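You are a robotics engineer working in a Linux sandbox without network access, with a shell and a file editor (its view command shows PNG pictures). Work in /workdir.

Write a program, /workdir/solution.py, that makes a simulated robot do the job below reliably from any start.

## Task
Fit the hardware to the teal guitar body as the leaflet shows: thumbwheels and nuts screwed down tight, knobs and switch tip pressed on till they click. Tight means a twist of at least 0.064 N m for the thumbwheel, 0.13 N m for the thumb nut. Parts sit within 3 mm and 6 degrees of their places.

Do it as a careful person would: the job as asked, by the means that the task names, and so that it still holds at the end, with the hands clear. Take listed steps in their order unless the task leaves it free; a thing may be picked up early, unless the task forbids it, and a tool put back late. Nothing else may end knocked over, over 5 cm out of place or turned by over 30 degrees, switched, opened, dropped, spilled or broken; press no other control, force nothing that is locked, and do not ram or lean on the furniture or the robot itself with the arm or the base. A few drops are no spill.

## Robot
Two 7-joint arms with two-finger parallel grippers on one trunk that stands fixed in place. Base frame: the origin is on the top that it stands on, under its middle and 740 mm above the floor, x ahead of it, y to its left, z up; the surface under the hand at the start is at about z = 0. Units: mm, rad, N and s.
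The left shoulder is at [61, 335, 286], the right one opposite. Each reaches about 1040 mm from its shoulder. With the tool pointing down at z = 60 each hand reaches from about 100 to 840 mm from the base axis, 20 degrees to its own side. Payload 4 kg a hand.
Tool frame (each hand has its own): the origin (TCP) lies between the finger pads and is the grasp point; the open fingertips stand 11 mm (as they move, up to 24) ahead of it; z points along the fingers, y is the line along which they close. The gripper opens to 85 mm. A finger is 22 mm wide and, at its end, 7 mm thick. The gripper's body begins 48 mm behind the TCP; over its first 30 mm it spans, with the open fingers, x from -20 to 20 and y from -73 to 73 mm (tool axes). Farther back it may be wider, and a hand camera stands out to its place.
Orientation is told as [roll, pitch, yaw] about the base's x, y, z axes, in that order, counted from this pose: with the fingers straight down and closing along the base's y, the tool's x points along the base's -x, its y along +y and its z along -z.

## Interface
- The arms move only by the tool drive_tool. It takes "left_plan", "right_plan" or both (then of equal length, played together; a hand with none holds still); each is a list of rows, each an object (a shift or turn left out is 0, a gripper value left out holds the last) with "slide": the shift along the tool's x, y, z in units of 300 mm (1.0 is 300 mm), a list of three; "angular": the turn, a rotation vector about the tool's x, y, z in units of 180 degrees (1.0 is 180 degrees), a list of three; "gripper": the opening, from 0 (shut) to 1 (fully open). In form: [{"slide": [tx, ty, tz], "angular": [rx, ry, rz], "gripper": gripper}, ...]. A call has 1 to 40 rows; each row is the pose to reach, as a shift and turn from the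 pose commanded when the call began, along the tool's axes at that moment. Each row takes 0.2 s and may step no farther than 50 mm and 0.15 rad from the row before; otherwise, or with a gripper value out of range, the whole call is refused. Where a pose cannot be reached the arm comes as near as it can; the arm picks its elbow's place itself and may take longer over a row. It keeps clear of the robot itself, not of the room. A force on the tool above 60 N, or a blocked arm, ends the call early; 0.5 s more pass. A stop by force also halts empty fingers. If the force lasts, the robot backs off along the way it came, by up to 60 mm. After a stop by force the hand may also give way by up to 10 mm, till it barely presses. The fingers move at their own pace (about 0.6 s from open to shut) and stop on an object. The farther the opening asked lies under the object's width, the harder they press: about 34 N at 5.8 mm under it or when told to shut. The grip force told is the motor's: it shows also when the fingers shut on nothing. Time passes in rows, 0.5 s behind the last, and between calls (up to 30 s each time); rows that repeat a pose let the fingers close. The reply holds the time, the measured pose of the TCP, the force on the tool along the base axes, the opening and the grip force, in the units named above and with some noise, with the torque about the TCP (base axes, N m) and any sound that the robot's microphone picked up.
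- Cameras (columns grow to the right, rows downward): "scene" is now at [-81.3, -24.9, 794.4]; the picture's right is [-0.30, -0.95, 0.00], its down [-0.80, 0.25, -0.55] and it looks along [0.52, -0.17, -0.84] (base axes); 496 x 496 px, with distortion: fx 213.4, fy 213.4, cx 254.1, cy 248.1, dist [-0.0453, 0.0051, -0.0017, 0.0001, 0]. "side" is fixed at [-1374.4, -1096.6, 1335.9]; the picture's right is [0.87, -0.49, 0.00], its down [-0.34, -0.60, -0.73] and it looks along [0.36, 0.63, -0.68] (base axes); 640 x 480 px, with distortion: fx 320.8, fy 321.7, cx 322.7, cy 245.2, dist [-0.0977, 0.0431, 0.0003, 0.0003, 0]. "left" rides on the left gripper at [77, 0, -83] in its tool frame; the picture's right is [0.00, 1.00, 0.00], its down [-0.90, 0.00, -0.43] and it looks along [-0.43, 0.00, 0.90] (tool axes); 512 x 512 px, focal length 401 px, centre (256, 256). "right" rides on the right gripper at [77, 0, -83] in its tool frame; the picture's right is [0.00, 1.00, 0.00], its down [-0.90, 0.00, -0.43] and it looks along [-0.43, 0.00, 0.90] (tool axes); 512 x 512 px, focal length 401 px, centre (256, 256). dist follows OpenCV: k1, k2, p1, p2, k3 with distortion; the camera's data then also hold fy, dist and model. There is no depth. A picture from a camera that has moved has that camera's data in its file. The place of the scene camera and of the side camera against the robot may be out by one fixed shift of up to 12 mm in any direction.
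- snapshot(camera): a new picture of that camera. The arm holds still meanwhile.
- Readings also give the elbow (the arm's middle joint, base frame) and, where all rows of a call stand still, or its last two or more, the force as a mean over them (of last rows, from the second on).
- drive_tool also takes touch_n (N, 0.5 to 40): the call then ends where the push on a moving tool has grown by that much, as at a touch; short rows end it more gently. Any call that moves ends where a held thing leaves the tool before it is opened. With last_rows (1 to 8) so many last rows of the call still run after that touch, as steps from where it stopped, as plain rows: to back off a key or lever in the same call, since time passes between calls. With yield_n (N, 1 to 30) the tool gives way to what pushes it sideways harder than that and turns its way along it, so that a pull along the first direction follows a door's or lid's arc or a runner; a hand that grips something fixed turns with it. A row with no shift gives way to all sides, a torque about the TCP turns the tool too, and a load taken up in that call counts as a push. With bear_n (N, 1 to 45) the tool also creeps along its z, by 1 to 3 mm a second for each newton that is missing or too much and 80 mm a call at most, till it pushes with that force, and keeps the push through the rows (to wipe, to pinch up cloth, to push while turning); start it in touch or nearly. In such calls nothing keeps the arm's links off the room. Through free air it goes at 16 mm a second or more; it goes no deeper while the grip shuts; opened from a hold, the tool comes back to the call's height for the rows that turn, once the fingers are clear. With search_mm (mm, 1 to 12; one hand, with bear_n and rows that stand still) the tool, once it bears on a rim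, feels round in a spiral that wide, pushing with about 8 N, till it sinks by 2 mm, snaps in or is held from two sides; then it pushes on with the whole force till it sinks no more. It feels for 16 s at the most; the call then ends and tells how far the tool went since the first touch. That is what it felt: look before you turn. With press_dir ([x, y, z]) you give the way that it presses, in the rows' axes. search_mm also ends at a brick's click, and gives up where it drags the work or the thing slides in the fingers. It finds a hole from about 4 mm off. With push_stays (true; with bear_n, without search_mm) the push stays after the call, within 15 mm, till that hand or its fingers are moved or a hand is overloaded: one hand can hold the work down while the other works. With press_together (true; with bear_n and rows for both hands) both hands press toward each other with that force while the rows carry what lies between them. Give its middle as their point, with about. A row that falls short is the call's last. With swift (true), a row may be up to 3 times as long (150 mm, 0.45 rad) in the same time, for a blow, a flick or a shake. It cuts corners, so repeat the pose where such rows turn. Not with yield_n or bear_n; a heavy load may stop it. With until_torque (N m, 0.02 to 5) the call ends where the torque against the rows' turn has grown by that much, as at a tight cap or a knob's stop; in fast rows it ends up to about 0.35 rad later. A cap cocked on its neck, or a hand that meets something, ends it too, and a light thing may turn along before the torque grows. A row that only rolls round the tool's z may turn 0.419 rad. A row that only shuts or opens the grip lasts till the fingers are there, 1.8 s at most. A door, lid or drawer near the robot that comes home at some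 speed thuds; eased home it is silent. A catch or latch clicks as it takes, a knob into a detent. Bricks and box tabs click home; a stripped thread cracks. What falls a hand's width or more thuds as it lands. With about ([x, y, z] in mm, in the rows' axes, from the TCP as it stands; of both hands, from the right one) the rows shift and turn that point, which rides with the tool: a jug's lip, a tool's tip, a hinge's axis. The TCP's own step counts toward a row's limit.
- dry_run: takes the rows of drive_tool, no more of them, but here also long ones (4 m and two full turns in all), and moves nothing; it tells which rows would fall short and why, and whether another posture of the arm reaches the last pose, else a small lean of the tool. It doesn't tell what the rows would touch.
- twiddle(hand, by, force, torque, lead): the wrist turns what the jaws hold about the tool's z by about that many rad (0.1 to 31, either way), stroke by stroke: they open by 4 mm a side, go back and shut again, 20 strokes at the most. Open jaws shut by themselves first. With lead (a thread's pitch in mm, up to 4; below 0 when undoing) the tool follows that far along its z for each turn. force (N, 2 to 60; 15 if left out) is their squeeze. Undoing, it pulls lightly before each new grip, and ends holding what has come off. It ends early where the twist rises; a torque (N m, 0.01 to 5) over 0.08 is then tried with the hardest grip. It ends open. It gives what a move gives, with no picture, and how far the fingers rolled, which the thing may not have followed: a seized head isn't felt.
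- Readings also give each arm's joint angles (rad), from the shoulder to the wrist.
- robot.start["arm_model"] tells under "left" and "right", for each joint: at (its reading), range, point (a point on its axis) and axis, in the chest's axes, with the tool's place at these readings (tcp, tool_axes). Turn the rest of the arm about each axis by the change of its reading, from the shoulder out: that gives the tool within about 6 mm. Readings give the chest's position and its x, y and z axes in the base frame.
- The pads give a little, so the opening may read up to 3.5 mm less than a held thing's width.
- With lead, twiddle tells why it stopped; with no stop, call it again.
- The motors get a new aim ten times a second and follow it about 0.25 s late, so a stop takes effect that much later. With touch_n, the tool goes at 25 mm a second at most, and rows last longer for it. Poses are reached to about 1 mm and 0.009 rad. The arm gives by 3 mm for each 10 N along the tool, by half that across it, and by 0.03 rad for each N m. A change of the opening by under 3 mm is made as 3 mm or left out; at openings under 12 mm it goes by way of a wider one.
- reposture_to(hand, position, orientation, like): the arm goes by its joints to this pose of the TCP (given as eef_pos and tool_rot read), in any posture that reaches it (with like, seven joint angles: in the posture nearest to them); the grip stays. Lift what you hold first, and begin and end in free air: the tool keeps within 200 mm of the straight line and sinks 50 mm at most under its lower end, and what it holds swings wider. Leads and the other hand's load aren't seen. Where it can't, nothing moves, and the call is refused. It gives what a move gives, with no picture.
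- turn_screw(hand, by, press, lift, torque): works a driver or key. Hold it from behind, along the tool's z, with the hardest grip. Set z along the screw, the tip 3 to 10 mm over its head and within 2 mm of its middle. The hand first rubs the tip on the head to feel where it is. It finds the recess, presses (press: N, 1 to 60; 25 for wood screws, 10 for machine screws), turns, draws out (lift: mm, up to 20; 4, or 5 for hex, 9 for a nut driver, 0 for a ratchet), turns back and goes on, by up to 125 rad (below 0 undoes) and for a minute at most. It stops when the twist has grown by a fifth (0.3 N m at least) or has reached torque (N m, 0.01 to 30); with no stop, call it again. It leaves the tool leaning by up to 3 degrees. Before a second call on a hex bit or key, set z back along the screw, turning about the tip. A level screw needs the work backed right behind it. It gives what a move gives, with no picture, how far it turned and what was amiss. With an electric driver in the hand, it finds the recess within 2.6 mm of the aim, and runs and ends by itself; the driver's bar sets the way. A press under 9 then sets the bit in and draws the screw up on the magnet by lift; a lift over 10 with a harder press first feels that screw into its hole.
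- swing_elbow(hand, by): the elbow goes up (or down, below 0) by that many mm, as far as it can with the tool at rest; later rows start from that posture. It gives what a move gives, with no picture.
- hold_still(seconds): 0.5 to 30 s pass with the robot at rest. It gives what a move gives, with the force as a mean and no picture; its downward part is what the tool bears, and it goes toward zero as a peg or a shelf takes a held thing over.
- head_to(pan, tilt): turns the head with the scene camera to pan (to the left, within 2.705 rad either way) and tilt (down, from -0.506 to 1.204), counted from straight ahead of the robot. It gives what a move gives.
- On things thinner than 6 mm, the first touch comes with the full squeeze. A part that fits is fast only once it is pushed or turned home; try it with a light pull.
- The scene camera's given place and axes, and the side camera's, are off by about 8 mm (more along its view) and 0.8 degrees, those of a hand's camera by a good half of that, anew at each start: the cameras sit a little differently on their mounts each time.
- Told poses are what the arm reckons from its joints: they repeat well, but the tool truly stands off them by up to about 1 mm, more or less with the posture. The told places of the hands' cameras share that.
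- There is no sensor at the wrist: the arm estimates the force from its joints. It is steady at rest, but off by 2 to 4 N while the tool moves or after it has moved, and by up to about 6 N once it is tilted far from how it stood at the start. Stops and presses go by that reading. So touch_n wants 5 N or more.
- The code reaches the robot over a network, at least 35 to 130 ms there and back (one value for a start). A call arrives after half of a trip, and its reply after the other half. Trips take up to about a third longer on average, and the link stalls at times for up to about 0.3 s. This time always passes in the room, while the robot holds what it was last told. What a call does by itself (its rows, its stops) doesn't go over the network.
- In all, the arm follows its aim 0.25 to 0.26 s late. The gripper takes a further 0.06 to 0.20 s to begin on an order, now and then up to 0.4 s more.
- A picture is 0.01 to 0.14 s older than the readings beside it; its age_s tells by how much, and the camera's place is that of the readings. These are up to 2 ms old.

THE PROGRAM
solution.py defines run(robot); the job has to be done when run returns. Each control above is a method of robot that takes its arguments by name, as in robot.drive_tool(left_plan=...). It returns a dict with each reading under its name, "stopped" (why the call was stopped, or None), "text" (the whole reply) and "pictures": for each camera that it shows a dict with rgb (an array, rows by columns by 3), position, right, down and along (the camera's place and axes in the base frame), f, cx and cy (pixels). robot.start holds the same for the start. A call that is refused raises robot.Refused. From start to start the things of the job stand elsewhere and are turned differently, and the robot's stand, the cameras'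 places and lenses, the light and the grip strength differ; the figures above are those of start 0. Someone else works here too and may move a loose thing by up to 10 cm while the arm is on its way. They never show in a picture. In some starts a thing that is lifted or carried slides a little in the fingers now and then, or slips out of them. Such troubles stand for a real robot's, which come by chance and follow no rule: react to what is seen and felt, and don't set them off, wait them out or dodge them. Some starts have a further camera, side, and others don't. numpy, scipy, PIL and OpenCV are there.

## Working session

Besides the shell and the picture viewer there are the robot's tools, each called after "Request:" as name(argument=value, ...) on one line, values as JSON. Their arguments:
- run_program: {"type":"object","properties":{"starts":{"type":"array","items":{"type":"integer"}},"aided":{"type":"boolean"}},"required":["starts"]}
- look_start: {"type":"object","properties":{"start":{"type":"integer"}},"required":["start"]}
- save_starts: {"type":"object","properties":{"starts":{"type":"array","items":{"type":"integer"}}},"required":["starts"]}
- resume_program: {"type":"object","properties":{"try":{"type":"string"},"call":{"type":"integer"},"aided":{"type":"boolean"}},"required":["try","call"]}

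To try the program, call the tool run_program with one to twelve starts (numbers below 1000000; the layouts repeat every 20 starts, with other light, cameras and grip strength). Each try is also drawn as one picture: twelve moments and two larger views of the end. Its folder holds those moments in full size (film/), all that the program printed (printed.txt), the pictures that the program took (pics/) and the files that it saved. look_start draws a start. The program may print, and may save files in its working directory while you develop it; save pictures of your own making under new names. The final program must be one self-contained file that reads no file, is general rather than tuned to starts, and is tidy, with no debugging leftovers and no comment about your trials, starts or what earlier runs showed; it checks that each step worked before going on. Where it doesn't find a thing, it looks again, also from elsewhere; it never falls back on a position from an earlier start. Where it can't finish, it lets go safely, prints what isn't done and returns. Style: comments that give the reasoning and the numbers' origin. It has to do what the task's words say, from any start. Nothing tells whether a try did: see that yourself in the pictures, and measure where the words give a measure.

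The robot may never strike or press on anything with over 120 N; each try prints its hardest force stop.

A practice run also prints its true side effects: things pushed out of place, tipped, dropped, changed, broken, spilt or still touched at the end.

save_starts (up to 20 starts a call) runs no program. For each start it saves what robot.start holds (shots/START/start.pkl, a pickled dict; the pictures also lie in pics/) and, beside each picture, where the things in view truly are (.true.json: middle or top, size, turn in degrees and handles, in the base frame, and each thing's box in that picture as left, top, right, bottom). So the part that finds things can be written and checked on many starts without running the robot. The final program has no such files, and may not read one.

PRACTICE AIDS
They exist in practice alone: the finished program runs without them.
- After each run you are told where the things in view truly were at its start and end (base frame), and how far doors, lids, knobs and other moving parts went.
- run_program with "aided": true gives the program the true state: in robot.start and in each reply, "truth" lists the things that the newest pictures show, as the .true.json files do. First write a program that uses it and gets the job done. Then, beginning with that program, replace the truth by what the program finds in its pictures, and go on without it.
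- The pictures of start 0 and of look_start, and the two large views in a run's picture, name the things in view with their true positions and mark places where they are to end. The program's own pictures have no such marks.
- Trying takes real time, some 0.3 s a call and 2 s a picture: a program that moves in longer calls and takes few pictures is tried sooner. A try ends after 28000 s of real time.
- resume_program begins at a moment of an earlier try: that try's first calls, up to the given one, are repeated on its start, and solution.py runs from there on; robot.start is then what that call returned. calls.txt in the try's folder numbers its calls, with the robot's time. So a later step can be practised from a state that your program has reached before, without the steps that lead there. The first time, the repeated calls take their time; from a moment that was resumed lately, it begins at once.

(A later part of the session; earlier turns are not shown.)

```bash
cd /workdir; cat src/d_room.py src/e_edges.py src/f_body.py src/g_parts.py
```

```text
# ---------------------------------------------------------------- obstacles

AMPLE = 12.0    # a gap beyond which more room is no gain


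class Rod:
    def __init__(self, start, end, radius):
        self.start, self.span, self.radius = np.array(start, float), np.subtract(end, start), radius

    def gaps(self, centres, radii):
        offset = centres - self.start
        share = np.clip(offset @ self.span / (self.span @ self.span), 0, 1)
        return np.linalg.norm(offset - share[..., None] * self.span, axis=-1) - self.radius - radii


class Prism:
    """A polygon, widened by a margin, that stands on the table and reaches up to top."""

    def __init__(self, polygon, top, margin=0.0):
        self.polygon, self.top, self.margin = np.asarray(polygon, float)[:, :2], top, margin
        self.middle = self.polygon.mean(0)
        self.radius = np.linalg.norm(self.polygon - self.middle, axis=1).max()

    def gaps(self, centres, radii):
        above = np.maximum(centres[..., 2] - self.top, 0)
        level = np.maximum(np.linalg.norm(centres[..., :2] - self.middle, axis=-1) - self.radius, 0)
        # Only near balls are worth the exact distance.
        near = np.hypot(level, above) < radii + 30
        offset = centres[near][:, None, :2] - self.polygon
        edges = np.roll(self.polygon, -1, 0) - self.polygon
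        share = np.clip((offset * edges).sum(-1) / (edges * edges).sum(-1), 0, 1)
        crossed = (offset[..., 1] < 0) != (offset[..., 1] < edges[:, 1])
        crossed &= (offset[..., 0] * edges[:, 1] < offset[..., 1] * edges[:, 0]) == (edges[:, 1] > 0)
        level[near] = np.linalg.norm(offset - share[..., None] * edges, axis=-1).min(1) * (crossed.sum(1) % 2 == 0)
        gaps = np.hypot(np.maximum(level - self.margin, 0), above) - radii
        # Heights are known well, so whatever passes over the top is as good as clear.
        return np.where(above > radii, np.maximum(gaps, AMPLE), gaps)


def hull(points):
    return cv2.convexHull(np.asarray(points, np.float32)[:, :2].copy())[:, 0].astype(float)


def circle(diameter, x=0.0, y=0.0, corners=24):
    """The polygon whose sides touch the circle."""
    angles, radius = np.arange(corners) * 2 * math.pi / corners, diameter / 2 / math.cos(math.pi / corners)
    return np.stack([x + radius * np.cos(angles), y + radius * np.sin(angles)], 1)


def box(length, width, x=0.0, y=0.0):
    return np.array([(-1, -1), (1, -1), (1, 1), (-1, 1)]) * [length / 2, width / 2] + [x, y]


# The robot's fixed parts, measured in its own pictures: the mast's foot, bracket, pole and head,
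# and each arm's column with the socket box behind it.
ROBOT_FEET = [Prism(circle(104), 50), Prism(box(150, 66, -18), 118)]
ROBOT_FEET += [Prism(polygon, top) for x, y, _ in SHOULDERS.values()
               for polygon, top in ((circle(96, x, y), 335), (box(50, 70, x - 40, y), 130))]
MAST = [Rod((0, 0, 100), (-170, 0, 700), 25), Rod((-170, 0, 700), (-90, 0, 800), 80)]


# ---------------------------------------------------------------- fitting shapes to edges

class Edges:
    """Points on a thing's edges, each with the edge's direction and the normals of its two faces.

    A smooth edge, as between the facets of a cylinder, shows only where it is the silhouette."""

    def __init__(self, points, tangents, faces, smooth):
        self.points, self.tangents, self.faces, self.smooth = points, tangents, faces, smooth

    def __add__(self, other):
        return Edges(*map(np.concatenate, zip(vars(self).values(), vars(other).values())))

    def __getitem__(self, chosen):
        return Edges(*(values[chosen] for values in vars(self).values()))

    def moved(self, pose):
        return Edges(pose.apply(self.points), self.tangents @ pose.R.T, self.faces @ pose.R.T, self.smooth)

    def seen_from(self, eye):
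        facing = (unit(eye - self.points)[:, None] * self.faces).sum(-1)
        return np.where(self.smooth, facing.prod(1) < 0, facing.max(1) > 0.2)


def join(edges):
    return functools.reduce(Edges.__add__, edges)


def edge(start, end, faces, smooth=False):
    count = math.ceil(np.linalg.norm(end - start) / 3)
    points = start + np.outer((np.arange(count) + 0.5) / count, end - start)
    return Edges(points, np.tile(unit(end - start), (count, 1)), np.tile(faces, (count, 1, 1)), np.full(count, smooth))


def lifted(polygon, z):
    return np.column_stack([polygon, np.full(len(polygon), float(z))])


def rim(polygon, z, face=UP, walled=False):
    """The edge round a counter-clockwise polygon on a level face; walled if the face ends there."""
    corners = lifted(polygon, z)
    return join(edge(a, b, [face, np.cross(unit(b - a), UP) if walled else face])
                for a, b in zip(corners, np.roll(corners, -1, 0)))


def solid(polygon, low, high):
    corners = lifted(polygon, low)
    walls = np.cross(unit(np.roll(corners, -1, 0) - corners), UP)
    uprights = [edge(corner, corner + (high - low) * UP, faces, len(polygon) > 8)
                for corner, faces in zip(corners, zip(walls, np.roll(walls, 1, 0)))]
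    return join([rim(polygon, high, UP, True), rim(polygon, low, -UP, True), *uprights])


def contrast(steps):
    return np.linalg.norm(steps, axis=-1)


def trace(view, edges, reach, strength=contrast):
    """Look across each edge, up to reach pixels, for the strongest step in colour.

    Returns which points are in view, the pixels found, the direction searched and the strengths."""
    pixels = view.project(edges.points)
    along = unit(view.project(edges.points + 0.1 * edges.tangents) - pixels)
    across = along[:, ::-1] * [-1, 1]
    shown = view.shows(pixels) & edges.seen_from(view.camera.p)
    pixels, along, across = pixels[shown], along[shown], across[shown]
    offsets = np.arange(-reach - 1, reach + 1.1, 0.25)
    lines = pixels[:, None] + offsets[:, None] * across[:, None]
    profile = sum(view.colours(lines + k * along[:, None]) for k in (-1, 0, 1)) / 3
    steps, offsets = strength(profile[:, 8:] - profile[:, :-8]), offsets[4:-4]
    # Of two edges the nearer is preferred, and a slope at the window's end is no edge.
    peaks = (steps[:, 1:-1] >= steps[:, :-2]) & (steps[:, 1:-1] > steps[:, 2:])
    merit = peaks * steps[:, 1:-1] / (1 + 2 * (offsets[1:-1] / reach) ** 2)
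    row, k = np.arange(len(steps)), merit.argmax(1) + 1
    before, best, after = steps[row, k - 1], steps[row, k], steps[row, k + 1]
    fine = np.clip(0.125 * (before - after) / np.minimum(before - 2 * best + after, -1e-6), -0.2, 0.2)
    return shown, pixels + (offsets[k] + fine)[:, None] * across, across, np.maximum(best, 0) * peaks.any(1)


def fit_edges(scene, spread, reaches, strength=contrast):
    """Find the values x for which scene(x), a list of (view, edges), lies on the pictures' edges.

    spread is how far each value may be expected from 0. Returns x and, for each view, the number
    of points in view and how many of them lie on an edge."""
    spread = np.maximum(spread, 1e-6)
    x = np.zeros(len(spread))
    for reach in reaches:
        traced = [trace(view, edges, reach, strength) for view, edges in scene(x)]

        def misses(values):
            return np.concatenate([((view.project(edges.points[shown]) - pixels) * across).sum(1)
                                   for (view, edges), (shown, pixels, across, _) in zip(scene(values), traced)])

        miss = misses(x)
        slopes = np.stack([misses(x + step) - miss for step in np.diag(spread) * 1e-3], 1) * 1e3
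        clear = clearness(np.concatenate([t[3] for t in traced]))
        # Cauchy weights; the fit is linear enough to keep one set of slopes while they settle.
        step = np.zeros(len(x))
        for scale in (reach, reach / 2, reach / 4, reach / 4, reach / 4):
            weights = clear / (scale ** 2 + (miss + slopes @ step) ** 2)
            step = -np.linalg.solve(slopes.T * weights @ slopes + np.eye(len(x)), slopes.T * weights @ miss + x / spread)
        x = x + step * spread
    on_edge = clear * np.exp(-(miss + slopes @ step) ** 2 / 2)
    counts = [len(t[3]) for t in traced]
    return x, np.array(counts), np.array([part.sum() for part in np.split(on_edge, np.cumsum(counts)[:-1])])


def clearness(strength):
    """0 to 1. The pictures' grain makes steps of up to about 8 of 255 levels."""
    return strength ** 4 / (strength ** 4 + 12.0 ** 4)


def nudged(pose, x, axes=np.eye(3)):
    """The pose shifted by x[:3] and turned about its origin by x[3:6], both along these axes."""
    return Pose(pose.p + axes @ x[:3], turn(axes @ x[3:6]) @ pose.R)


def nudges(pose, axes=np.eye(3), **ranges):
    """The pose nudged in all combinations of the values given for x, y, z, roll, pitch and yaw."""
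    values = [ranges.get(name, [0]) for name in ('x', 'y', 'z', 'roll', 'pitch', 'yaw')]
    return [nudged(pose, np.array(x, float), axes) for x in itertools.product(*values)]


def agreement(view, edges, poses):
    """For each pose, the sum of how well the picture's edges run along these; each counts up to 1."""
    pixels, ahead = (view.project(np.array([pose.apply(points) for pose in poses]))
                     for points in (edges.points, edges.points + 0.1 * edges.tangents))
    dx, dy = np.moveaxis(unit(ahead - pixels), -1, 0)
    doubled = np.stack([dx * dx - dy * dy, 2 * dx * dy], -1)
    return ((sample(view.directions, pixels) * doubled).sum(-1) * view.shows(pixels)).sum(-1)


def locate(views, edges, guesses, spread, axes=np.eye(3)):
    """Fit a rigid shape to the pictures, from the best of the guesses at its pose.

    Returns the pose and, for each view, a match from 0 to 1: the share of the edges that lie where
    the pose puts them and run its way. What is out of view counts against it beyond half of the shape."""
    def facing(view, pose):
        return edges[edges.moved(pose).seen_from(view.camera.p)]

    middle = guesses[len(guesses) // 2]
    start = guesses[np.argmax(sum(agreement(view, facing(view, middle), guesses) for view in views))]

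    def scene(x):
        moved = edges.moved(nudged(start, x, axes))
        return [(view, moved) for view in views]

    x, shown, found = fit_edges(scene, spread, (4, 3, 2, 2))
    pose = nudged(start, x, axes)
    along = np.array([max(0, agreement(view, facing(view, pose), [pose])[0]) for view in views])
    return pose, np.sqrt(found * along) / np.maximum(shown, [len(facing(view, pose).points) / 2 + 1 for view in views])


# ---------------------------------------------------------------- the guitar body

# The body's frame: the origin is the middle of the bridge pickup's cavity on the top face, x points
# to the neck. All sizes were measured in the hand cameras' pictures.
MAT_TOP, BODY_TOP = 2.0, 46.0
OUTLINE = np.array([
    (-187, 0), (-182, 55), (-165, 98), (-135, 132), (-100, 148), (-70, 151), (-35, 141), (5, 119), (35, 107),
    (65, 105), (110, 114), (160, 125), (190, 117), (212, 88), (205, 70), (188, 50), (190, 27), (190, -30),
    (160, -35), (146, -50), (155, -68), (178, -82), (182, -98), (165, -112), (120, -112), (65, -105),
    (30, -111), (-10, -132), (-45, -148), (-80, -152), (-120, -141), (-160, -106), (-181, -58)], float)
CAVITIES = [box(39.3, 71.2), box(39.3, 71.2, 97)]
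NECK_POCKET = box(50, 53.7, 153.1)
POCKET_EDGES = rim(NECK_POCKET, 0)[rim(NECK_POCKET, 0).points[:, 0] < 175]     # it is open towards the neck
RECESS_EDGES = rim(CAVITIES[0], 0) + rim(CAVITIES[1], 0) + POCKET_EDGES
POSTS, STUDS = [(-41, -37), (-41, 37)], [(-91, -41), (-91, 41)]
POTS = [(-13, -98), (-63, -116), (-113, -106), (-148, -68)]
PINS, SWITCH = [(52, -72), (112, -75)], (152, 84)
# What stands on the body, as (polygon, foot, top). Shafts show 0.5 mm thinner than they are.
FITTINGS = [(circle(diameter, *at, corners=16), low, high) for places, diameter, low, high in (
    (POSTS, 12, 0, 2), (POSTS, 4.5, 2, 19.5), (STUDS, 5.5, 0, 30), (POTS, 5.3, 2, 13.5),
    (PINS, 12, 0, 6), (PINS, 3.5, 6, 13.5), ([SWITCH], 11, 0, 6), ([SWITCH], 3, 6, 20)) for at in places]
FITTINGS += [(circle(11, corners=6)[::-1, ::-1] + at, 0, 2) for at in POTS]
LANDMARKS = join([RECESS_EDGES, *(solid(*fitting) for fitting in FITTINGS)])


def wood_to_teal(steps):
    return steps @ [-1.0, 1.0, 1.0]


def spot_body(view, grid, yaws):
    """Match the outline to the picture's teal. Returns the score (about 1 for the body) and the pose."""
    pixels = view.project(grid.at(BODY_TOP))
    red, green, blue = np.moveaxis(view.colours(pixels), -1, 0)
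    teal = (green > 1.15 * red + 3) & (blue > 1.03 * red)
    # The varnish mirrors the lamps, so white counts neither for nor against.
    glare = np.minimum(red, blue) > (np.median(green[teal]) if teal.any() else 255)
    evidence = (np.where(teal, 1.0, np.where(glare, 0.0, -1.0)) * view.shows(pixels)).astype(np.float32)
    patch = Grid((-260, -260), (260 + grid.cell / 2,) * 2, grid.cell)
    border = np.ones((int(40 / grid.cell) | 1,) * 2)
    matches = []
    for yaw in yaws:
        outline, *recesses = [polygon @ turn_z(yaw)[:2, :2].T for polygon in [OUTLINE, NECK_POCKET] + CAVITIES]
        inside = patch.fill(outline)
        template = (1.5 * inside - 0.5 * cv2.dilate(inside, border) - 4.0 * patch.fill(*recesses)) / inside.sum()
        scores = cv2.filter2D(evidence, -1, template.astype(np.float32), borderType=cv2.BORDER_CONSTANT)
        matches.append((scores.max(), upright([*grid.xy.reshape(-1, 2)[scores.argmax()], BODY_TOP], yaw)))
    return max(matches, key=lambda match: match[0])


def respot_body(view, body, reach):
    grid = Grid(body.p[:2] - 260 - reach, body.p[:2] + 260 + reach, 3)
    return spot_body(view, grid, body.yaw + np.radians(np.arange(-30, 31, 2)))


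def calibrate(views, body):
    """Fit the camera's mount and the body's pose to the recesses' edges, seen from all round.

    Returns both, and the share of the edges that were found where the fit puts them."""
    def scene(x):
        edges = RECESS_EDGES.moved(nudged(body, x[6:]))
        return [(view.remount(x[:6]), edges) for view in views]

    spread = [6, 6, 8, 0.012, 0.012, 0.012, 10, 10, 3, 0, 0, 0.05]
    x, shown, found = fit_edges(scene, spread, (25, 25, 20, 16, 12, 8, 6, 4, 3, 2), wood_to_teal)
    scene(x)
    return x[:6], nudged(body, x[6:]), found.sum() / max(shown.sum(), 1)


def mat_colour(views, body):
    """The mat is the dull, dark ground round the body."""
    around = body.apply(lifted(np.vstack([OUTLINE * 1.12, OUTLINE * 1.2]), MAT_TOP - BODY_TOP))
    colours = np.vstack([view.colours(view.project(around))[view.shows(view.project(around))] for view in views])
    dull = (colours.max(1) < 1.35 * colours.min(1)) & (colours[:, 1] < 140)
    if dull.sum() < 8:
        raise Trouble('the mat round the body is not in view')
    return np.median(colours[dull], 0)


# ---------------------------------------------------------------- the parts

# Bounds on View.tones (light, warm, lime). Steel mirrors the room, so its light varies most.
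STEEL = (0.1, -0.15, -0.06), (1.6, 0.25, 0.06)
GOLD = (0.0, 0.7, 0.2), (1.6, 2.2, 0.7)
BLACK = (-1.3, -0.1, -0.05), (0.6, 0.28, 0.06)
MIXED = (-0.2, -0.15, -0.06), (1.6, 0.9, 0.25)      # steel with gold on it
WHITE = (0.7, -0.05, -0.04), (1.5, 0.2, 0.05)
CREAM = (0.6, 0.22, 0.04), (1.4, 0.55, 0.16)
ORANGE = (-0.4, 0.85, -0.15), (1.0, 2.2, 0.17)
MAT = (-0.9, -0.12, -0.04), (0.7, 0.11, 0.04)
WOOD = (-0.4, 0.4, 0.02), (1.0, 0.72, 0.12)


def within(tones, bounds):
    """1 inside the bounds, falling to 0 outside."""
    beyond = np.maximum(0, np.maximum(bounds[0] - tones, tones - bounds[1]))
    return np.exp(-((beyond / [0.15, 0.08, 0.04]) ** 2).sum(-1))


class Posture:
    """One way for a part to lie: what shows from above, in a level frame under its middle."""

    def __init__(self, kind, polygons, height, period, offset=Pose()):
        self.kind, self.height, self.period = kind, height, period
        self.offset = offset        # the part's own frame
        self.edges = join(rim(polygon, height) for polygon in polygons)
        grid = Grid((-65, -65), (65, 65), 0.5)
        inside = grid.fill(polygons[0])
        self.face = grid.at(height)[cv2.erode(inside - grid.fill(*polygons[1:]), np.ones((5, 5))) > 0][::7]
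        self.around = grid.at(0)[cv2.dilate(inside, np.ones((33, 33))) > cv2.dilate(inside, np.ones((29, 29)))][::23]


class Kind:
    """A sort of part. Its frame has the origin under its middle and, once fitted, the body's axes."""

    def __init__(self, name, paint, outline, height, period, seats, entry, low, holes=(), marks=(), rest=0.0):
        self.name, self.paint, self.outline, self.height = name, paint, outline, height
        self.period = period        # the turn after which it looks the same; 0 for a round one
        self.seats = [Pose(seat) for seat in seats]     # where it belongs, in the body's frame
        self.entry = entry          # how high over the body it first meets what it slides over or into
        self.low = low              # how far above its underside the fingertips end
        self.rest = rest            # how high above the table it is kept
        self.marks = np.array([[*mark.mean(0), height] for mark in marks])
        self.radius = np.linalg.norm(outline, axis=1).max()
        self.corners = np.vstack([lifted(outline, 0), lifted(outline, height)])
        self.blocks = [self.corners]    # its convex pieces
        self.edges = join([solid(outline, 0, height), *(rim(polygon, height) for polygon in [*holes, *marks])])
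        self.standing = Posture(self, [outline, *holes, *marks], height, period)
        self.lying = None
        if not period and not rest:
            self.lying = Posture(self, [box(height, 2 * self.radius)], self.radius, math.pi,
                                 Pose((-height / 2, 0, self.radius), turn_y(math.pi / 2)))

    def alike(self):
        """The turns that leave it as it is."""
        return [upright((0, 0, 0), yaw) for yaw in np.arange(0, 6.28, self.period or math.pi / 12)]


def bores(diameter, *places):
    return [circle(diameter, *at, corners=12) for at in places or [(0, 0)]]


POLES = [circle(5, x, y, 8) for x in (-9, 9) for y in range(-25, 26, 10)]
SADDLES = [box(5.4, 8.6, 0, 10.4 * (k - 2.5)) for k in range(6)]
GUARD_OUTLINE = np.array([(-56, 2), (-40, -19), (30, -25), (54, -20), (43, 22), (-54, 22)], float)

WHEEL = Kind('thumbwheel', STEEL, circle(19), 8, 0, [(*at, 2) for at in POSTS], 20, 1.3, bores(5.2))
BRIDGE = Kind('bridge', MIXED, box(14, 88), 9, math.pi, [(-41, 0, 10)], 20, 1.5,
              bores(5.8, (0, -37), (0, 37)), SADDLES)
SPACER = Kind('spacer', BLACK, circle(16), 8, 0, [(*at, 0) for at in STUDS], 30, 1.6, bores(6.6))
TAILPIECE = Kind('tailpiece', STEEL, box(18, 102), 12, math.pi, [(-91, 0, 8)], 30, 2, bores(6.8, (0, -41), (0, 41)))
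NUT = Kind('thumb nut', GOLD, circle(19), 12, 0, [(*at, 20) for at in STUDS], 30, 3, bores(6.2))
BLACK_PICKUP = Kind('bridge pickup', BLACK, box(38, 70), 22, math.pi, [(0, 0, -13)], 0, 14.5, marks=POLES)
SILVER_PICKUP = Kind('neck pickup', STEEL, box(38, 70), 22, math.pi, [(97, 0, -13)], 0, 14.5, marks=POLES)
RING = Kind('pickup ring', CREAM, box(48, 92), 8, math.pi, [(0, 0, 0), (97, 0, 0)], 9, 1.6, [box(39.5, 71.7)])
RING.blocks = [np.vstack([lifted(wall, 0), lifted(wall, 8)]) for side in (-1, 1)
               for wall in (box(4.3, 92, 21.9 * side), box(48, 10.2, 0, 40.9 * side))]
GUARD = Kind('pickguard', WHITE, GUARD_OUTLINE, 3, 2 * math.pi, [(82, -72, 6)], 13.5, -1,
             bores(5.3, (-30, 0), (30, -3)), rest=12)
SWITCH_RING = Kind('switch ring', BLACK, circle(33), 3, 0, [(*SWITCH, 0)], 6, -0.7, [circle(13)], rest=12)
TIP = Kind('switch tip', ORANGE, circle(12), 16, 0, [(*SWITCH, 10)], 20, 4)
TONE_KNOB = Kind('tone knob', BLACK, circle(25), 16, 0, [(*at, 2) for at in POTS[2:]], 13.5, 3)
VOLUME_KNOB = Kind('volume knob', CREAM, circle(25), 16, 0, [(*at, 2) for at in POTS[:2]], 13.5, 3)
LEAFLET_ORDER = [WHEEL, BRIDGE, SPACER, TAILPIECE, NUT, BLACK_PICKUP, SILVER_PICKUP, RING, GUARD, SWITCH_RING,
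                 TIP, TONE_KNOB, VOLUME_KNOB]


# The task asks for 0.064 and 0.13 N m; half as much again covers the noise of the wrist's reading.
TORQUES = {WHEEL: 0.1, NUT: 0.2}
PRESSED_ON = (TIP, TONE_KNOB, VOLUME_KNOB)


class Part:
    def __init__(self, kind, pose):
        self.kind, self.pose = kind, pose
        self.ends_known = False     # of a lying part: whether it has been seen which end has the hole
        self.fast = False           # whether it has been screwed tight or has clicked
        self.home = None            # once it is fitted: which of its kind's seats it has taken,
        self.seat = None            # and its measured pose in the body's frame

    @property
    def middle(self):
        return self.pose.apply(UP * self.kind.height / 2)

    @property
    def lies(self):
        return abs(self.pose.R[2, 2]) < 0.5

    @property
    def frame(self):
        """The level frame on the ground under it. If it lies, x points from its underside to its top."""
        if self.lies:
            return upright(self.middle - UP * self.kind.radius, math.atan2(self.pose.R[1, 2], self.pose.R[0, 2]))
        return upright(self.middle - UP * self.kind.height / 2, self.pose.yaw)

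    def prism(self):
        corners = self.pose.apply(self.kind.corners)
        if self.seat is not None:
            return Prism(hull(corners), corners[:, 2].max(), 0.7)
        return Prism(hull(corners), corners[:, 2].max() + 2, 2)
```

```bash
cd /workdir; cat src/h_find.py src/i_grips.py
```

```text
# ---------------------------------------------------------------- the table and what stands on it

def ground_kinds(view, points):
    """For each point, whether the picture shows mat, wood or the teal body there."""
    pixels = view.project(points)
    tones = view.tones(sample(cv2.blur(view.rgb, (3, 3)), pixels))
    return np.array([within(tones, MAT) > 0.6, within(tones, WOOD) > 0.6, tones[..., 1] < -0.15]) & view.shows(pixels)


def shaped(mask, operation, size):
    """A morphological operation with a disc that is size cells wide."""
    disc = cv2.getStructuringElement(cv2.MORPH_ELLIPSE, (size, size))
    return cv2.morphologyEx(mask.astype(np.uint8), operation, disc) > 0


class Room:
    """The room above the table. Whatever a camera has looked through onto bare ground is free;
    the rest is taken as filled, up to a little over the leaflet's 265 mm."""
    CELL, LEVELS = 6, 47

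    def __init__(self, views, body, prisms):
        self.grid = grid = Grid((-120, body.p[1] - 800), (900, body.p[1] + 800), self.CELL)
        ground = grid.at(MAT_TOP / 2)
        mat, wood, _ = np.sum([ground_kinds(view, ground) for view in views], 0)
        shown = np.sum([view.shows(view.project(ground)) for view in views], 0)
        outline = body.apply(lifted(OUTLINE, 0))
        guitar = shaped(grid.fill(outline), cv2.MORPH_DILATE, 7)
        # Dark grey is mat only if it joins the ground round the body: shade looks just the same.
        pieces, _ = ndimage.label(shaped((2 * mat > shown) | guitar, cv2.MORPH_OPEN, 7))
        on_mat = (pieces == grid.lookup(pieces.astype(np.float32), body.p[None])[0]) & (2 * mat > shown)
        self.mat = cv2.boxPoints(cv2.minAreaRect(grid.xy[on_mat].astype(np.float32)))
        self.on_mat = grid.fill(self.mat)
        table = hull(np.vstack([grid.xy[shaped(wood > 0, cv2.MORPH_OPEN, 5)], self.mat]))
        self.wall = table[:, 0].max()
        clear, blocked = np.sum([self.carve(view, outline, prisms) for view in views], 0, np.uint8)
        levels = np.arange(self.LEVELS)[:, None, None] * self.CELL
        heights = np.where(clear > 0, levels, self.LEVELS * self.CELL).min(0)
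        # Other kits stand beyond the mat's ends. Their glass valves let the ground show, but not their caps.
        along, ends = body.local(ground)[..., 0], body.local(lifted(self.mat, 0))[:, 0]
        beyond = (along < ends.min()) | (along > ends.max())
        caps = (clear == 0) & (blocked > 1) & (np.roll(clear, -2, 0) > 0) & (levels < 120) & beyond
        heights = np.maximum(heights, (caps * (levels + self.CELL)).max(0))
        # The body, the parts and the robot's own feet, which stand before x = 130, have exact shapes instead.
        tall = (heights > 30) & (grid.fill(table) > 0) & (ground[..., 0] > 130) & (grid.fill(outline) == 0)
        tall = shaped(tall, cv2.MORPH_OPEN, 3)
        # Their wooden holder passes for table too, so they get a low, wide foot.
        foot = tall | shaped(tall, cv2.MORPH_DILATE, 5) & beyond
        self.heights = np.where(tall, heights, 30 * foot)
        free = self.heights[..., None] <= np.arange(self.LEVELS + 30) * self.CELL
        self.space = ndimage.distance_transform_edt(free) * self.CELL
        level = (self.on_mat == 1) & (mat > 0), (self.on_mat == 0) & (wood > 0) & (ground[..., 0] > 130)
        self.flat = sum(ndimage.distance_transform_edt(ndimage.binary_fill_holes(area) & ~foot & (self.on_mat == 1 - k))
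                        for k, area in enumerate(level)) * self.CELL

    def bare(self, view, grid):
        mat, wood, _ = ground_kinds(view, grid.at(MAT_TOP / 2))
        return wood | mat & (grid.fill(self.mat) > 0)

    def carve(self, view, outline, prisms):
        """For each level and cell, whether this camera looks past it at the ground, and whether at something else."""
        grid, eye = self.grid, view.camera.p
        fine = Grid(grid.low, grid.xy[-1, -1], 3)

        def cast(xy, z):
            return eye[:2] + (xy[..., :2] - eye[:2]) * eye[2] / max(eye[2] - z, 1)

        parts = fine.fill(*(hull(np.vstack([prism.polygon, cast(prism.polygon, prism.top)])) for prism in prisms))
        guitar = shaped(fine.fill(outline, cast(outline, BODY_TOP)), cv2.MORPH_DILATE, 5)
        shown = view.shows(view.project(fine.at(0)))
        strange = shown & ~(self.bare(view, fine) | guitar & ground_kinds(view, fine.at(0))[2])
        # Glass and print have gaps that pass for ground: specks go, then gaps are closed and a margin is added.
        strange = shaped(strange & ~shaped(parts, cv2.MORPH_DILATE, 5), cv2.MORPH_OPEN, 3)
        strange = shaped(shaped(strange, cv2.MORPH_CLOSE, 13), cv2.MORPH_DILATE, 3)
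        verdict = (shaped(shown, cv2.MORPH_ERODE, 5) * (1 + strange)).astype(np.uint8)
        verdicts = np.array([sample(verdict, fine.pixels(cast(grid.xy, z)), cv2.INTER_NEAREST, cv2.BORDER_CONSTANT)
                             * (z < eye[2] - 40) for z in range(0, self.LEVELS * self.CELL, self.CELL)])
        return verdicts == 1, verdicts == 2

    def floor(self, point):
        return MAT_TOP * float(self.grid.lookup(self.on_mat, np.array([point]))[0])

    def gaps(self, centres, radii):
        cells = (centres - [*self.grid.low, 0]) / self.CELL
        space = ndimage.map_coordinates(self.space, np.moveaxis(cells, -1, 0), order=1, mode='nearest')
        return np.minimum(space - self.CELL / 2, self.wall - centres[..., 0]) - radii


# ---------------------------------------------------------------- finding parts

def propose(field, grid, posture):
    """Where the edges in a field of directions run like the posture's, as (score, place, yaw)."""
    shrink = 2 if posture.kind.radius > 20 else 1
    field = cv2.resize(field, None, fx=1 / shrink, fy=1 / shrink, interpolation=cv2.INTER_AREA)
    (rows, columns, _), half = field.shape, math.ceil(60 / shrink)
    # The field's rows run along x, so an edge at the angle a to x has the doubled angle pi - 2a there.
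    agreement = [np.pad(cv2.transform(field, 100 * np.array([[-math.cos(a), math.sin(a)]])).astype(np.int16), half)
                 for a in np.arange(16) * math.pi / 8]
    yaws = np.arange(0, posture.period or 0.01, math.pi / (20 * shrink))
    sums = np.zeros((len(yaws), rows, columns), np.int16)
    for total, yaw in zip(sums, yaws):
        edges = posture.edges.moved(upright((0, 0, 0), yaw))
        bins = np.round(np.arctan2(edges.tangents[:, 1], edges.tangents[:, 0]) * 16 / math.pi).astype(int) % 16
        for direction, (i, j) in zip(bins, np.round(edges.points[:, :2] / shrink).astype(int) + half):
            total += agreement[direction][i:i + rows, j:j + columns]
    best = sums.max(0) / (100 * len(posture.edges.points))
    peaks = np.argwhere((best >= cv2.dilate(best, np.ones((9, 9)))) & (best > (0.3 if posture.period else 0.45)))
    return [(best[i, j], grid.low + shrink * np.array([i, j]) + (shrink - 1) / 2, yaws[sums[:, i, j].argmax()])
            for i, j in peaks]


def paint_fits(view, posture, frame):
    """0 to 1: whether the picture has the part's colours there."""
    kind = posture.kind
    colours = view.colours(view.project(frame.apply(posture.face)))
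    tones = view.tones(np.median(colours, 0))
    fit = within(tones, kind.paint)
    # Under a lamp's glare gold turns as white as steel; such a picture tells little.
    if np.median(colours[:, 1]) > 235 and kind.paint in (STEEL, GOLD):
        fit = max(fit, 0.8)
    if kind in (BLACK_PICKUP, SILVER_PICKUP):
        # Black shines too, so the poles decide: steel on the black one, gold on the silver one.
        lighter = view.tones(np.median(view.colours(view.project(frame.apply(kind.marks))), 0))[0] > tones[0] + 0.15
        fit = within(tones, (BLACK[0], STEEL[1])) * (lighter == (kind is BLACK_PICKUP))
    return float(fit)


def sightings(view, postures, room):
    """What may be parts in these postures, each given with its floor's height, as (score, posture, frame)."""
    grid, fields = view.footprint(), {}
    grounds = room.bare(view, grid).astype(np.uint8), ground_kinds(view, grid.at(BODY_TOP))[2].astype(np.uint8)
    for posture, foot in postures:
        bare = grounds[int(foot > BODY_TOP / 2)]
        z = 4 * round((foot + posture.height) / 4)
        if z not in fields:
            pixels = view.project(grid.at(z))
            # Wood grain stays under 2.5 levels a mm.
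            fields[z] = directions(view.colours(pixels), 0.8, 2.5) * view.shows(pixels)[..., None]
        for _, place, yaw in sorted(propose(fields[z], grid, posture), key=lambda p: -p[0])[:25]:
            frame = upright([*place, foot], yaw)
            # Parts lie on bare ground, unlike their pictures on the leaflet and the knobs of other things.
            free = min(1.0, grid.lookup(bare, frame.apply(posture.around)).mean() / 0.5)
            if free * paint_fits(view, posture, frame) > 0.4:
                frame, match = locate([view], posture.kind.edges.moved(posture.offset), [frame],
                                      [1, 1, 0, 0, 0, 0.05 * bool(posture.period)])
                yield match[0] * free * paint_fits(view, posture, frame), posture, frame


def search(views, postures, room):
    """Join the sightings of several pictures to parts, as (score, part), the best first."""
    groups = []
    for number, view in enumerate(views):
        for score, posture, frame in sorted(sightings(view, postures, room), key=lambda s: -s[0]):
            group = next((g for g in groups if g[0] is posture and np.linalg.norm(g[1].p - frame.p) < 8), None)
            if group is None:
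                groups.append([posture, frame, {number: score}])
            else:
                if score > max(group[2].values()):
                    group[1] = frame
                group[2].setdefault(number, score)
    found = []
    for posture, frame, scores in groups:
        # A part may be hidden in the other pictures, but a second sighting makes it surer.
        first, second = sorted([*scores.values(), 0], reverse=True)[:2]
        found.append((0.75 * first + 0.25 * max(second, first / 2), Part(posture.kind, frame @ posture.offset)))
    return sorted(found, key=lambda item: -item[0])


def select(found, known, least=0.42):
    """Take as many parts of each kind as are missing, where nothing better lies already."""
    parts = list(known)
    for score, part in found:
        missing = len(part.kind.seats) > sum(other.kind is part.kind for other in parts)
        core = part.middle + 0.8 * (part.pose.apply(part.kind.corners) - part.middle)
        points = np.vstack([core, part.middle]) * [1, 1, 0]
        if score > least and missing and not any(other.prism().gaps(points, 0.01).min() < 0 for other in parts):
            parts.append(part)
    return parts[len(known):]


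# ---------------------------------------------------------------- grips

SPARE = 10.0    # how much wider than a part the fingers open for it

# Where the fingers may close on a part, in its frame: the camera's heading, the width between the pads,
# the place between them, and how far above its underside the fingertips end. The cost ranks the choices.
Hold = collections.namedtuple('Hold', 'cost heading width x y low')
Grip = collections.namedtuple('Grip', 'cost width tool')


def holds(kind):
    quarter = math.pi / 2
    if kind in (BRIDGE, TAILPIECE):
        return [Hold(abs(y) / 25, quarter, np.ptp(kind.outline[:, 0]), 0, y, kind.low) for y in (0, -18, 18)]
    if kind in (BLACK_PICKUP, SILVER_PICKUP):
        return [Hold(0, quarter, 38, 0, 0, kind.low), Hold(0.2, 0, 70, 0, 0, kind.low)]
    if kind is RING:
        # Beside the bridge there is no room for a finger, so a ring may also go by its 10 mm end wall,
        # with the inner finger above the pickup.
        return ([Hold(abs(y) / 25, quarter, 48, 0, y, kind.low) for y in (0, -20, 20)]
                + [Hold(0.6, 0, 10.2, 0, y, 4.5) for y in (-40.9, 40.9)])
    if kind is GUARD:
        # One pad lies flat on its straight edge, 22 mm from its origin.
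        return [Hold(abs(x) / 25, heading, width, x, 22 - width / 2, kind.low)
                for heading in (0, math.pi) for x, width in ((0, 45.4), (-25, 43.2), (25, 47))]
    return [Hold(0, 0, 2 * kind.outline[0, 0], 0, 0, kind.low)]


def tool_for(hold, lean, corner):
    """The tool's pose with the pads' lowest corner at the hold's height, this far along the heading."""
    axes = tool_axes(hold.heading, lean)
    lowest = turn_z(hold.heading)[:, 0] * corner + [hold.x, hold.y, hold.low]
    return Pose(lowest - axes @ [-math.copysign(PAD_HALF, lean), 0, tip_reach(hold.width)], axes)


def grips(part):
    """The ways to grip a part, in its level frame, the best first."""
    kind, found = part.kind, []
    choices, height = holds(kind), kind.height
    if part.lies:
        # By its sides or by its ends, and at least 2 mm below its axis.
        height = kind.radius + 1
        choices = [Hold(0, heading, width, 0, 0, max(1.3, kind.radius - 8))
                   for heading, width in zip(np.arange(4) * math.pi / 2, [choices[0].width, kind.height] * 2)]
    # Raised by 2.2 mm the fingertips clear the mat's edge beside a part on the bare table.
    for hold, rise in itertools.product(choices, (0, 2.2, 4)):
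        hold = hold._replace(cost=hold.cost + rise / 4, low=hold.low + rise)
        for lean in (0, 0.15, -0.15, 0.3, -0.3, 0.45, -0.45, 0.6):
            # A leaning pad reaches deepest at its corner, so the corner is brought to 6 mm from the middle.
            corner = -math.copysign(6 if lean else PAD_HALF, lean)
            if height - hold.low - 6 * math.tan(abs(lean)) >= min(3, height / 2):
                found.append(Grip(hold.cost + 0.3 * bool(lean) + 2.5 * abs(lean), hold.width, tool_for(hold, lean, corner)))
        if part.lies and hold.heading == math.pi and height - hold.low >= 3:
            # Taken at 62 degrees towards its hole, it stands on the hole when the hand leans 28 degrees
            # the other way. The pads cover 6.5 mm of its length and stay clear of the table both times.
            for lean in (1.08, 0.96, 0.84):
                corner = 6.5 - kind.height / 2 - (kind.radius - hold.low) / math.tan(lean)
                found.append(Grip(hold.cost + 0.5 + 3 * (1.08 - lean), hold.width, tool_for(hold, lean, corner)))
    return sorted(found, key=lambda grip: grip.cost)
```

```bash
cd /workdir; cat src/j_bench.py
```

```text
# ---------------------------------------------------------------- getting about over the bench

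HIGH = 305.0    # with the TCP this high the fingers pass over everything on the bench
# Places on the table to look at, in the body's frame: parts lie up to 520 mm along and 310 mm across from it.
SURVEY = [(-520, -90), (-520, 90), (-370, 230), (-370, 0), (-370, -230), (-170, -230), (-170, 0), (-170, 230),
          (40, -230), (260, -230), (260, 0), (260, 230), (440, 230), (440, 0), (440, -230)]
# Views for calibrating a camera: the wrist's roll, the lean, the distance, and the place on the body.
# Different rolls tell the camera's shift from the body's, different leans its tilt from its shift.
CALIBRATION = [(-1.9, 0, 200, 60, 25), (-1.3, 0.5, 230, 90, -25), (-0.6, -0.2, 180, 40, 0), (0, 0.5, 190, 30, 30),
               (0, 0.1, 160, 70, -30), (0.6, -0.2, 240, 60, 0), (1.3, 0.5, 200, 40, -25), (1.9, 0, 190, 80, 25)]

Choice = collections.namedtuple('Choice', 'cost pose')
Move = collections.namedtuple('Move', 'cost arm part width pick target')
NO_CHOICE = Choice(math.inf, None)


def aimed(spot, heading, lean, distance=None):
    """The tool pose from which the hand's camera looks at spot; with no distance, from HIGH."""
    axes = tool_axes(heading, lean)
    along, offset = axes @ HAND_CAMERA.R[:, 2], axes @ HAND_CAMERA.p
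    return Pose(spot - (distance or (spot[2] - offset[2] - HIGH) / along[2]) * along - offset, axes)


class Bench:
    """What is known of the bench, and how the arms get about over it."""

    def __init__(self, robot):
        self.robot = robot
        self.arms = [Arm(robot, 'left'), Arm(robot, 'right')]
        self.body = None
        self.room = None
        self.parts = []
        self.plank = []         # the rest on which the pickguard and the switch ring are kept
        self.overviews = []
        self.phantoms = []      # what looked like a part from afar but not from near
        self.failures = []      # tool poses that did not work out

    # ---- obstacles

    def things(self, but=None):
        """All that has a known shape, as prisms."""
        loads = [arm.load for arm in self.arms]
        shapes = [(OUTLINE, 0, 0)] + FITTINGS
        return ([Prism(self.body.apply(lifted(polygon, 0)), self.body.p[2] + top, 0.7) for polygon, _, top in shapes]
                + self.plank + [part.prism() for part in self.parts if part is not but and part not in loads])

    def obstacles(self, but=None):
        everywhere = box(4000, 4000)
        if self.room is not None:
            return ROBOT_FEET + MAST + self.things(but) + [self.room, Prism(everywhere, 0), Prism(self.room.mat, MAT_TOP, 8)]
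        # Before the survey all is taken as filled up to the leaflet's height, and the wall as close behind it.
        wall = [] if self.body is None else [Prism(box(2000, 4000, self.body.p[0] + 1350), 2000)]
        return ROBOT_FEET + MAST + wall + [Prism(everywhere, 270)]

    def other(self, arm):
        return self.arms[arm is self.arms[0]]

    def idle_arm(self, arm):
        """The other arm as it will stand while this one works."""
        other = self.other(arm)
        return other.rods(other.parking(), other.elbow_for(other.parking())[1])

    @staticmethod
    def clearance(arm, poses, hand, obstacles, margin=0.0):
        centres, radii = arm.balls(poses, hand)
        return np.min([obstacle.gaps(centres, radii + margin).min(1) for obstacle in obstacles], 0)

    # ---- travel

    def go(self, arm, goal, but=None):
        """Take the arm to goal by a free way, with the other arm parked."""
        if not self.other(arm).parked:
            self.park(self.other(arm))
        self.travel(arm, goal, but)

    def park(self, arm):
        for azimuth in (1.2, 1.0, 1.4):
            with contextlib.suppress(Trouble):
                self.travel(arm, arm.parking(azimuth))
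                arm.parked = True
                return

    def travel(self, arm, goal, but=None):
        arm.raise_elbow()
        hand, other = arm.hand(), self.other(arm)
        obstacles = self.obstacles(but) + other.rods(other.pose, other.read('elbow'))
        # Up and down it may be as tight as at the ends; across, 7 mm are kept from everything.
        tight = min(0, self.clearance(arm, [arm.aim, goal], hand, obstacles).min()) - 0.5
        for up, across, down in arm.routes(goal):
            level = across[0].gap(across[-1]) < (2, 0.02)
            if (self.clearance(arm, across, hand, obstacles, 7).min() > 0 or level) \
                    and self.clearance(arm, up + down, hand, obstacles).min() > tight:
                rows = paced(up) + paced(across) + paced(down)
                if arm.can_follow(rows):
                    arm.parked = False
                    stopped = arm.drive(rows)
                    if stopped:
                        raise Trouble(f'the {arm.name} arm was stopped on its way: {stopped}')
                    return
                log('   dry run refused')  # DEV
        self.failures.append(goal)
        raise Trouble(f'the {arm.name} arm has no free way to {goal.p.round()}')

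    # ---- looking round

    def look_from(self, arm, choices):
        """A picture from the best of these poses that the arm gets to, in a list; none if there is no such pose."""
        choices = [Choice(cost + arm.strain(pose), pose) for cost, pose in choices if arm.strain(pose) < math.inf]
        if choices:
            gaps = self.clearance(arm, [pose for _, pose in choices], arm.hand(), self.obstacles() + self.idle_arm(arm), 9)
            ranked = sorted((cost + max(0, 1 - gap / AMPLE), k) for k, ((cost, _), gap) in enumerate(zip(choices, gaps)) if gap > 0)
            for _, k in ranked[:3]:
                with contextlib.suppress(Trouble):
                    self.go(arm, choices[k].pose)
                    return [arm.look()]
        log('   no view')  # DEV
        return []

    def overview(self, arm, spot):
        """Look at a place from high up, as straight down as the arm allows."""
        if arm.load is None and arm.width < FULL_OPEN - 3 and arm.aim.p[2] > 150:
            arm.grip(FULL_OPEN)
        roll = arm.polar(arm.aim)[5]
        poses = [(lean, aimed(spot, heading, lean)) for heading in np.arange(16) * math.pi / 8
                 for lean in (-0.3, -0.15, 0, 0.2, 0.45, 0.65, 0.85)]
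        return self.look_from(arm, [Choice(2 * abs(lean - CAMERA_TILT) + 0.2 * abs(arm.polar(pose)[5] - roll), pose)
                                    for lean, pose in poses])

    def nearer_arm(self, spot):
        return min(self.arms, key=lambda arm: np.linalg.norm(spot - arm.shoulder))

    def survey_spots(self):
        return [self.body.apply([u, v, -BODY_TOP]) for u, v in SURVEY]

    def find_body(self):
        """Find the body with the head's camera; failing that, with the arms out of the way and the head turned."""
        grid, yaws = Grid((0, -800), (800, 800), 5), np.radians(np.arange(-180, 180, 4))
        score, body = spot_body(View(self.robot.start['pictures']['scene']), grid, yaws)
        for pan in (0, -0.6, 0.6):
            if score > 0.6:
                break
            for arm in self.arms:
                self.park(arm)
            self.robot.head_to(pan=pan, tilt=1.0)
            picture = self.robot.snapshot(camera='scene')['pictures']['scene']
            score, body = max((score, body), spot_body(View(picture), grid, yaws), key=lambda match: match[0])
        if score < 0.4:
            raise Trouble('the teal body is not in view')
        self.body = body

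    def refind_body(self, arm):
        """Look at the whole body from above, in case it has been moved. Returns the pictures."""
        views = self.overview(arm, self.body.p)
        for view in views:
            score, body = respot_body(view, self.body, 130)
            log('body from above', score, body.p, body.yaw)  # DEV
            if score > 0.45:
                self.set_body(body)
        return views

    def set_body(self, body):
        self.body = body
        for part in self.parts:
            if part.seat is not None:
                part.pose = body @ part.seat

    def calibrate(self, arm):
        for _ in range(3):
            views = []
            for roll, best_lean, distance, u, v in CALIBRATION:
                poses = [(lean, aimed(self.body.apply([u, v, 0]), heading, lean, distance))
                         for heading in np.arange(24) * math.pi / 12 for lean in (-0.2, 0, 0.25, 0.5)]
                views += self.look_from(arm, [Choice(2 * abs(arm.polar(pose)[5] - roll) + 2 * abs(lean - best_lean), pose)
                                              for lean, pose in poses])
            if len(views) > 3:
                mount, body, share = calibrate(views, self.body)
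                log('calibrated', arm.name, mount[:3], np.degrees(mount[3:]), body.p, np.degrees(body.yaw), share, len(views))  # DEV
                if share > 0.75:
                    arm.mount = mount
                    self.set_body(body)
                    return
            self.refind_body(arm)
        raise Trouble(f'the {arm.name} camera does not show the recesses of the body where they should be')

    def survey(self):
        """Map the bench from high up, calibrate both hand cameras on the body, and find the parts."""
        self.find_body()
        seen = {}
        for arm in self.arms:
            seen[arm] = self.refind_body(arm)
            spots = [spot for spot in self.survey_spots() if self.nearer_arm(spot) is arm]
            for spot in spots[::-arm.side]:
                seen[arm] += self.overview(arm, spot)
            arm.grey = mat_colour(seen[arm], self.body)
            for view in seen[arm]:
                view.grey = arm.grey
            self.overviews += seen[arm]
        self.map_room()
        for arm in self.arms[::-1]:
            self.calibrate(arm)
            for view in seen[arm]:
                view.remount(arm.mount)
        self.take_stock(self.overviews, LEAFLET_ORDER)
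        self.map_room()
        log_state(self)  # DEV

    def map_room(self):
        self.room = Room(self.overviews, self.body, [part.prism() for part in self.parts] + self.plank)

    def look_round(self, part):
        """Room that no camera has looked through counts as filled, so more pictures may open a way to a part."""
        for by in ((0, 0, 0), (50, 0, 0), (0, 50, 0), (-50, 0, 0), (0, -50, 0)):
            self.overviews += self.overview(self.nearer_arm(part.middle), part.middle + by)
        self.map_room()

    def take_stock(self, views, kinds, fallen=False):
        """Add the missing parts of these kinds that the pictures show. A fallen one may also be on the body."""
        postures = [(kind.standing, 1 + kind.rest) for kind in kinds] + [(TIP.lying, 1)] * (TIP in kinds)
        if fallen:
            postures += [(posture, floor) for kind in kinds for posture in (kind.standing, kind.lying)
                         for floor in (1, self.body.p[2]) if posture and (posture, floor) not in postures]
        found = [(score, part) for score, part in search(views, postures, self.room)
                 if not any(other.kind is part.kind and np.linalg.norm(other.middle - part.middle) < 8 for other in self.phantoms)
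                 and part.middle[0] < self.room.wall]
        for part in select(found, self.parts):
            self.ground(part)
            self.parts.append(part)
            log('found', part.kind.name, part.middle, round(part.frame.yaw, 2), 'lies' * int(part.lies), [round(s, 2) for s, p in found if p is part])  # DEV
        kept = [part.pose.apply(lifted(box(100, 24) if part.kind is GUARD else circle(24), 0))
                for part in self.parts if part.kind.rest and 8 < part.pose.p[2] < 20]
        if kept and any(kind.rest for kind in kinds):
            self.plank = [Prism(hull(np.vstack(kept)), self.room.floor(kept[0].mean(0)) + GUARD.rest, 0.5)]

    def ground(self, part):
        """Planning goes by the floors' true heights, so the few mm that pictures are off are taken out."""
        floor, foot = self.room.floor(part.middle), part.frame.p[2]
        for level in (floor, floor + part.kind.rest):
            if abs(level - foot) < 4:
                part.pose = part.pose.shifted(UP * (level - foot))
                break

    def seek(self, kind, near=None):
        """Look for a missing part round the place where it last was, and then all over the bench."""
        count, views = len(self.parts), []
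        rounds = [] if near is None else [[near], [near + by for by in ((90, 0, 0), (0, 110, 0), (-90, 0, 0), (0, -110, 0))]]
        spots = sorted(self.survey_spots() + [self.body.p], key=lambda spot: self.nearer_arm(spot).parked)
        for places in rounds + [spots[k:k + 4] for k in range(0, len(spots), 4)]:
            for spot in places:
                views += self.overview(self.nearer_arm(spot), spot * [1, 1, 0])
            self.take_stock(views[-6:], [kind], True)
            if len(self.parts) > count:
                return
        raise Trouble(f'no {kind.name} is to be seen on the bench')

    # ---- choosing grips

    def easiest(self, arm, poses, hand, obstacles):
        """Of these tool poses, the one that is best reached straight from above."""
        strains = [max(arm.strain(pose), arm.strain(pose.shifted(50 * UP))) for pose in poses]
        choices = [Choice(strain, pose) for strain, pose in zip(strains, poses) if strain < math.inf]
        if not choices:
            return NO_CHOICE
        columns = [pose.shifted(rise * UP) for _, pose in choices for rise in (0, 15, 40, 75)]
        gaps = self.clearance(arm, columns, hand, obstacles + self.idle_arm(arm)).reshape(-1, 4).min(1)
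        rated = [Choice(strain + 2 * max(0, 1 - gap / AMPLE) ** 2 + self.bad_luck(pose), pose)
                 for (strain, pose), gap in zip(choices, gaps) if gap > 0]
        return min(rated, key=lambda choice: choice.cost, default=NO_CHOICE)

    def bad_luck(self, pose):
        """What has failed once is tried in another way if there is one."""
        return sum(1.5 for failure in self.failures
                   if np.linalg.norm((failure.p - pose.p)[:2]) < 15 and failure.gap(pose)[1] < 0.35)

    def placing(self, arm, kind, held, width, target, obstacles):
        """The tool pose at which to let go. It may be a little high where the fingers have no room."""
        turns = kind.alike() if target.R[2, 2] > 0.5 else [Pose()]
        # On the body a part has to be 2.5 mm into its guide before it is let go.
        guided = kind.entry - self.body.local(target.p)[2] - 2.5
        best = NO_CHOICE
        for drop in (0, 2.2, 4, 5.6):
            if drop <= guided and 0.15 * drop < best.cost:
                poses = [target.shifted(drop * UP) @ alike @ held.inverse() for alike in turns]
                cost, pose = self.easiest(arm, poses, hand_balls(width, SPARE), obstacles)
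                best = min(best, Choice(cost + 0.15 * drop, pose), key=lambda choice: choice.cost)
        return best

    def moves(self, part, targets):
        """For each of the targets that the part can be taken to in one grip, the easiest way to do so."""
        obstacles, options = self.obstacles(part), grips(part)
        turns = [Pose()] if part.lies else part.kind.alike()

        @functools.cache
        def picking(k, arm):
            poses = [part.frame @ alike @ options[k].tool for alike in turns]
            return self.easiest(arm, poses, hand_balls(options[k].width, SPARE), obstacles)

        for target in targets:
            best = Move(math.inf, None, part, 0, None, target)
            for (k, grip), arm in itertools.product(enumerate(options), self.arms):
                cost = grip.cost + 0.3 * arm.parked
                if cost < best.cost and cost + picking(k, arm).cost < best.cost:
                    pick = picking(k, arm)
                    cost += pick.cost + self.placing(arm, part.kind, pick.pose.inverse() @ part.pose, grip.width,
                                                     target, obstacles).cost
                    if cost < best.cost:
                        best = Move(cost, arm, part, grip.width, pick.pose, target)
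            if best.arm:
                yield best

    def free_spots(self, part, near):
        """Level, roomy places on the table for this part, the handiest first and 60 mm apart."""
        room, radius = self.room, part.kind.radius
        points = room.grid.at(0)[::2, ::2][room.flat[::2, ::2] > radius + 8]
        gaps = np.min([thing.gaps(points, radius + 20) for thing in self.things(part) + ROBOT_FEET + [room]], 0)
        spots = []
        for k in np.argsort(np.linalg.norm((points - near)[:, :2], axis=1) - 6 * np.minimum(gaps, 30)):
            if gaps[k] > 0 and len(spots) < 30 and all(np.linalg.norm(points[k] - spot) > 60 for spot in spots):
                spots.append(points[k] + UP * room.floor(points[k]))
        return spots

    def next_move(self, part, seat):
        """Straight to its seat if one grip does it; else to a place on the table from which one does."""
        kind, target = part.kind, self.body @ seat
        if not part.lies:
            for move in self.moves(part, [target]):
                return move
        spots = self.free_spots(part, part.middle if part.lies else (part.middle + target.p) / 2)
        yaws = np.arange(0, kind.period or 0.1, math.pi / 4)
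        for move in self.moves(part, [upright(spot, yaw) for spot in spots for yaw in yaws]):
            if any(self.moves(Part(kind, move.target), [target])):
                return move
        if part.lies:
            # Its hole points where no hand can lean towards, so it is laid down another way round first.
            own = part.frame.inverse() @ part.pose
            frames = [upright(spot, yaw) for spot in spots for yaw in np.arange(8) * math.pi / 4]
            for move in self.moves(part, [frame @ own for frame in frames]):
                laid = Part(kind, move.target)
                if any(onward.cost < 2 for onward in self.moves(laid, [laid.frame])):
                    return move
        return None
```

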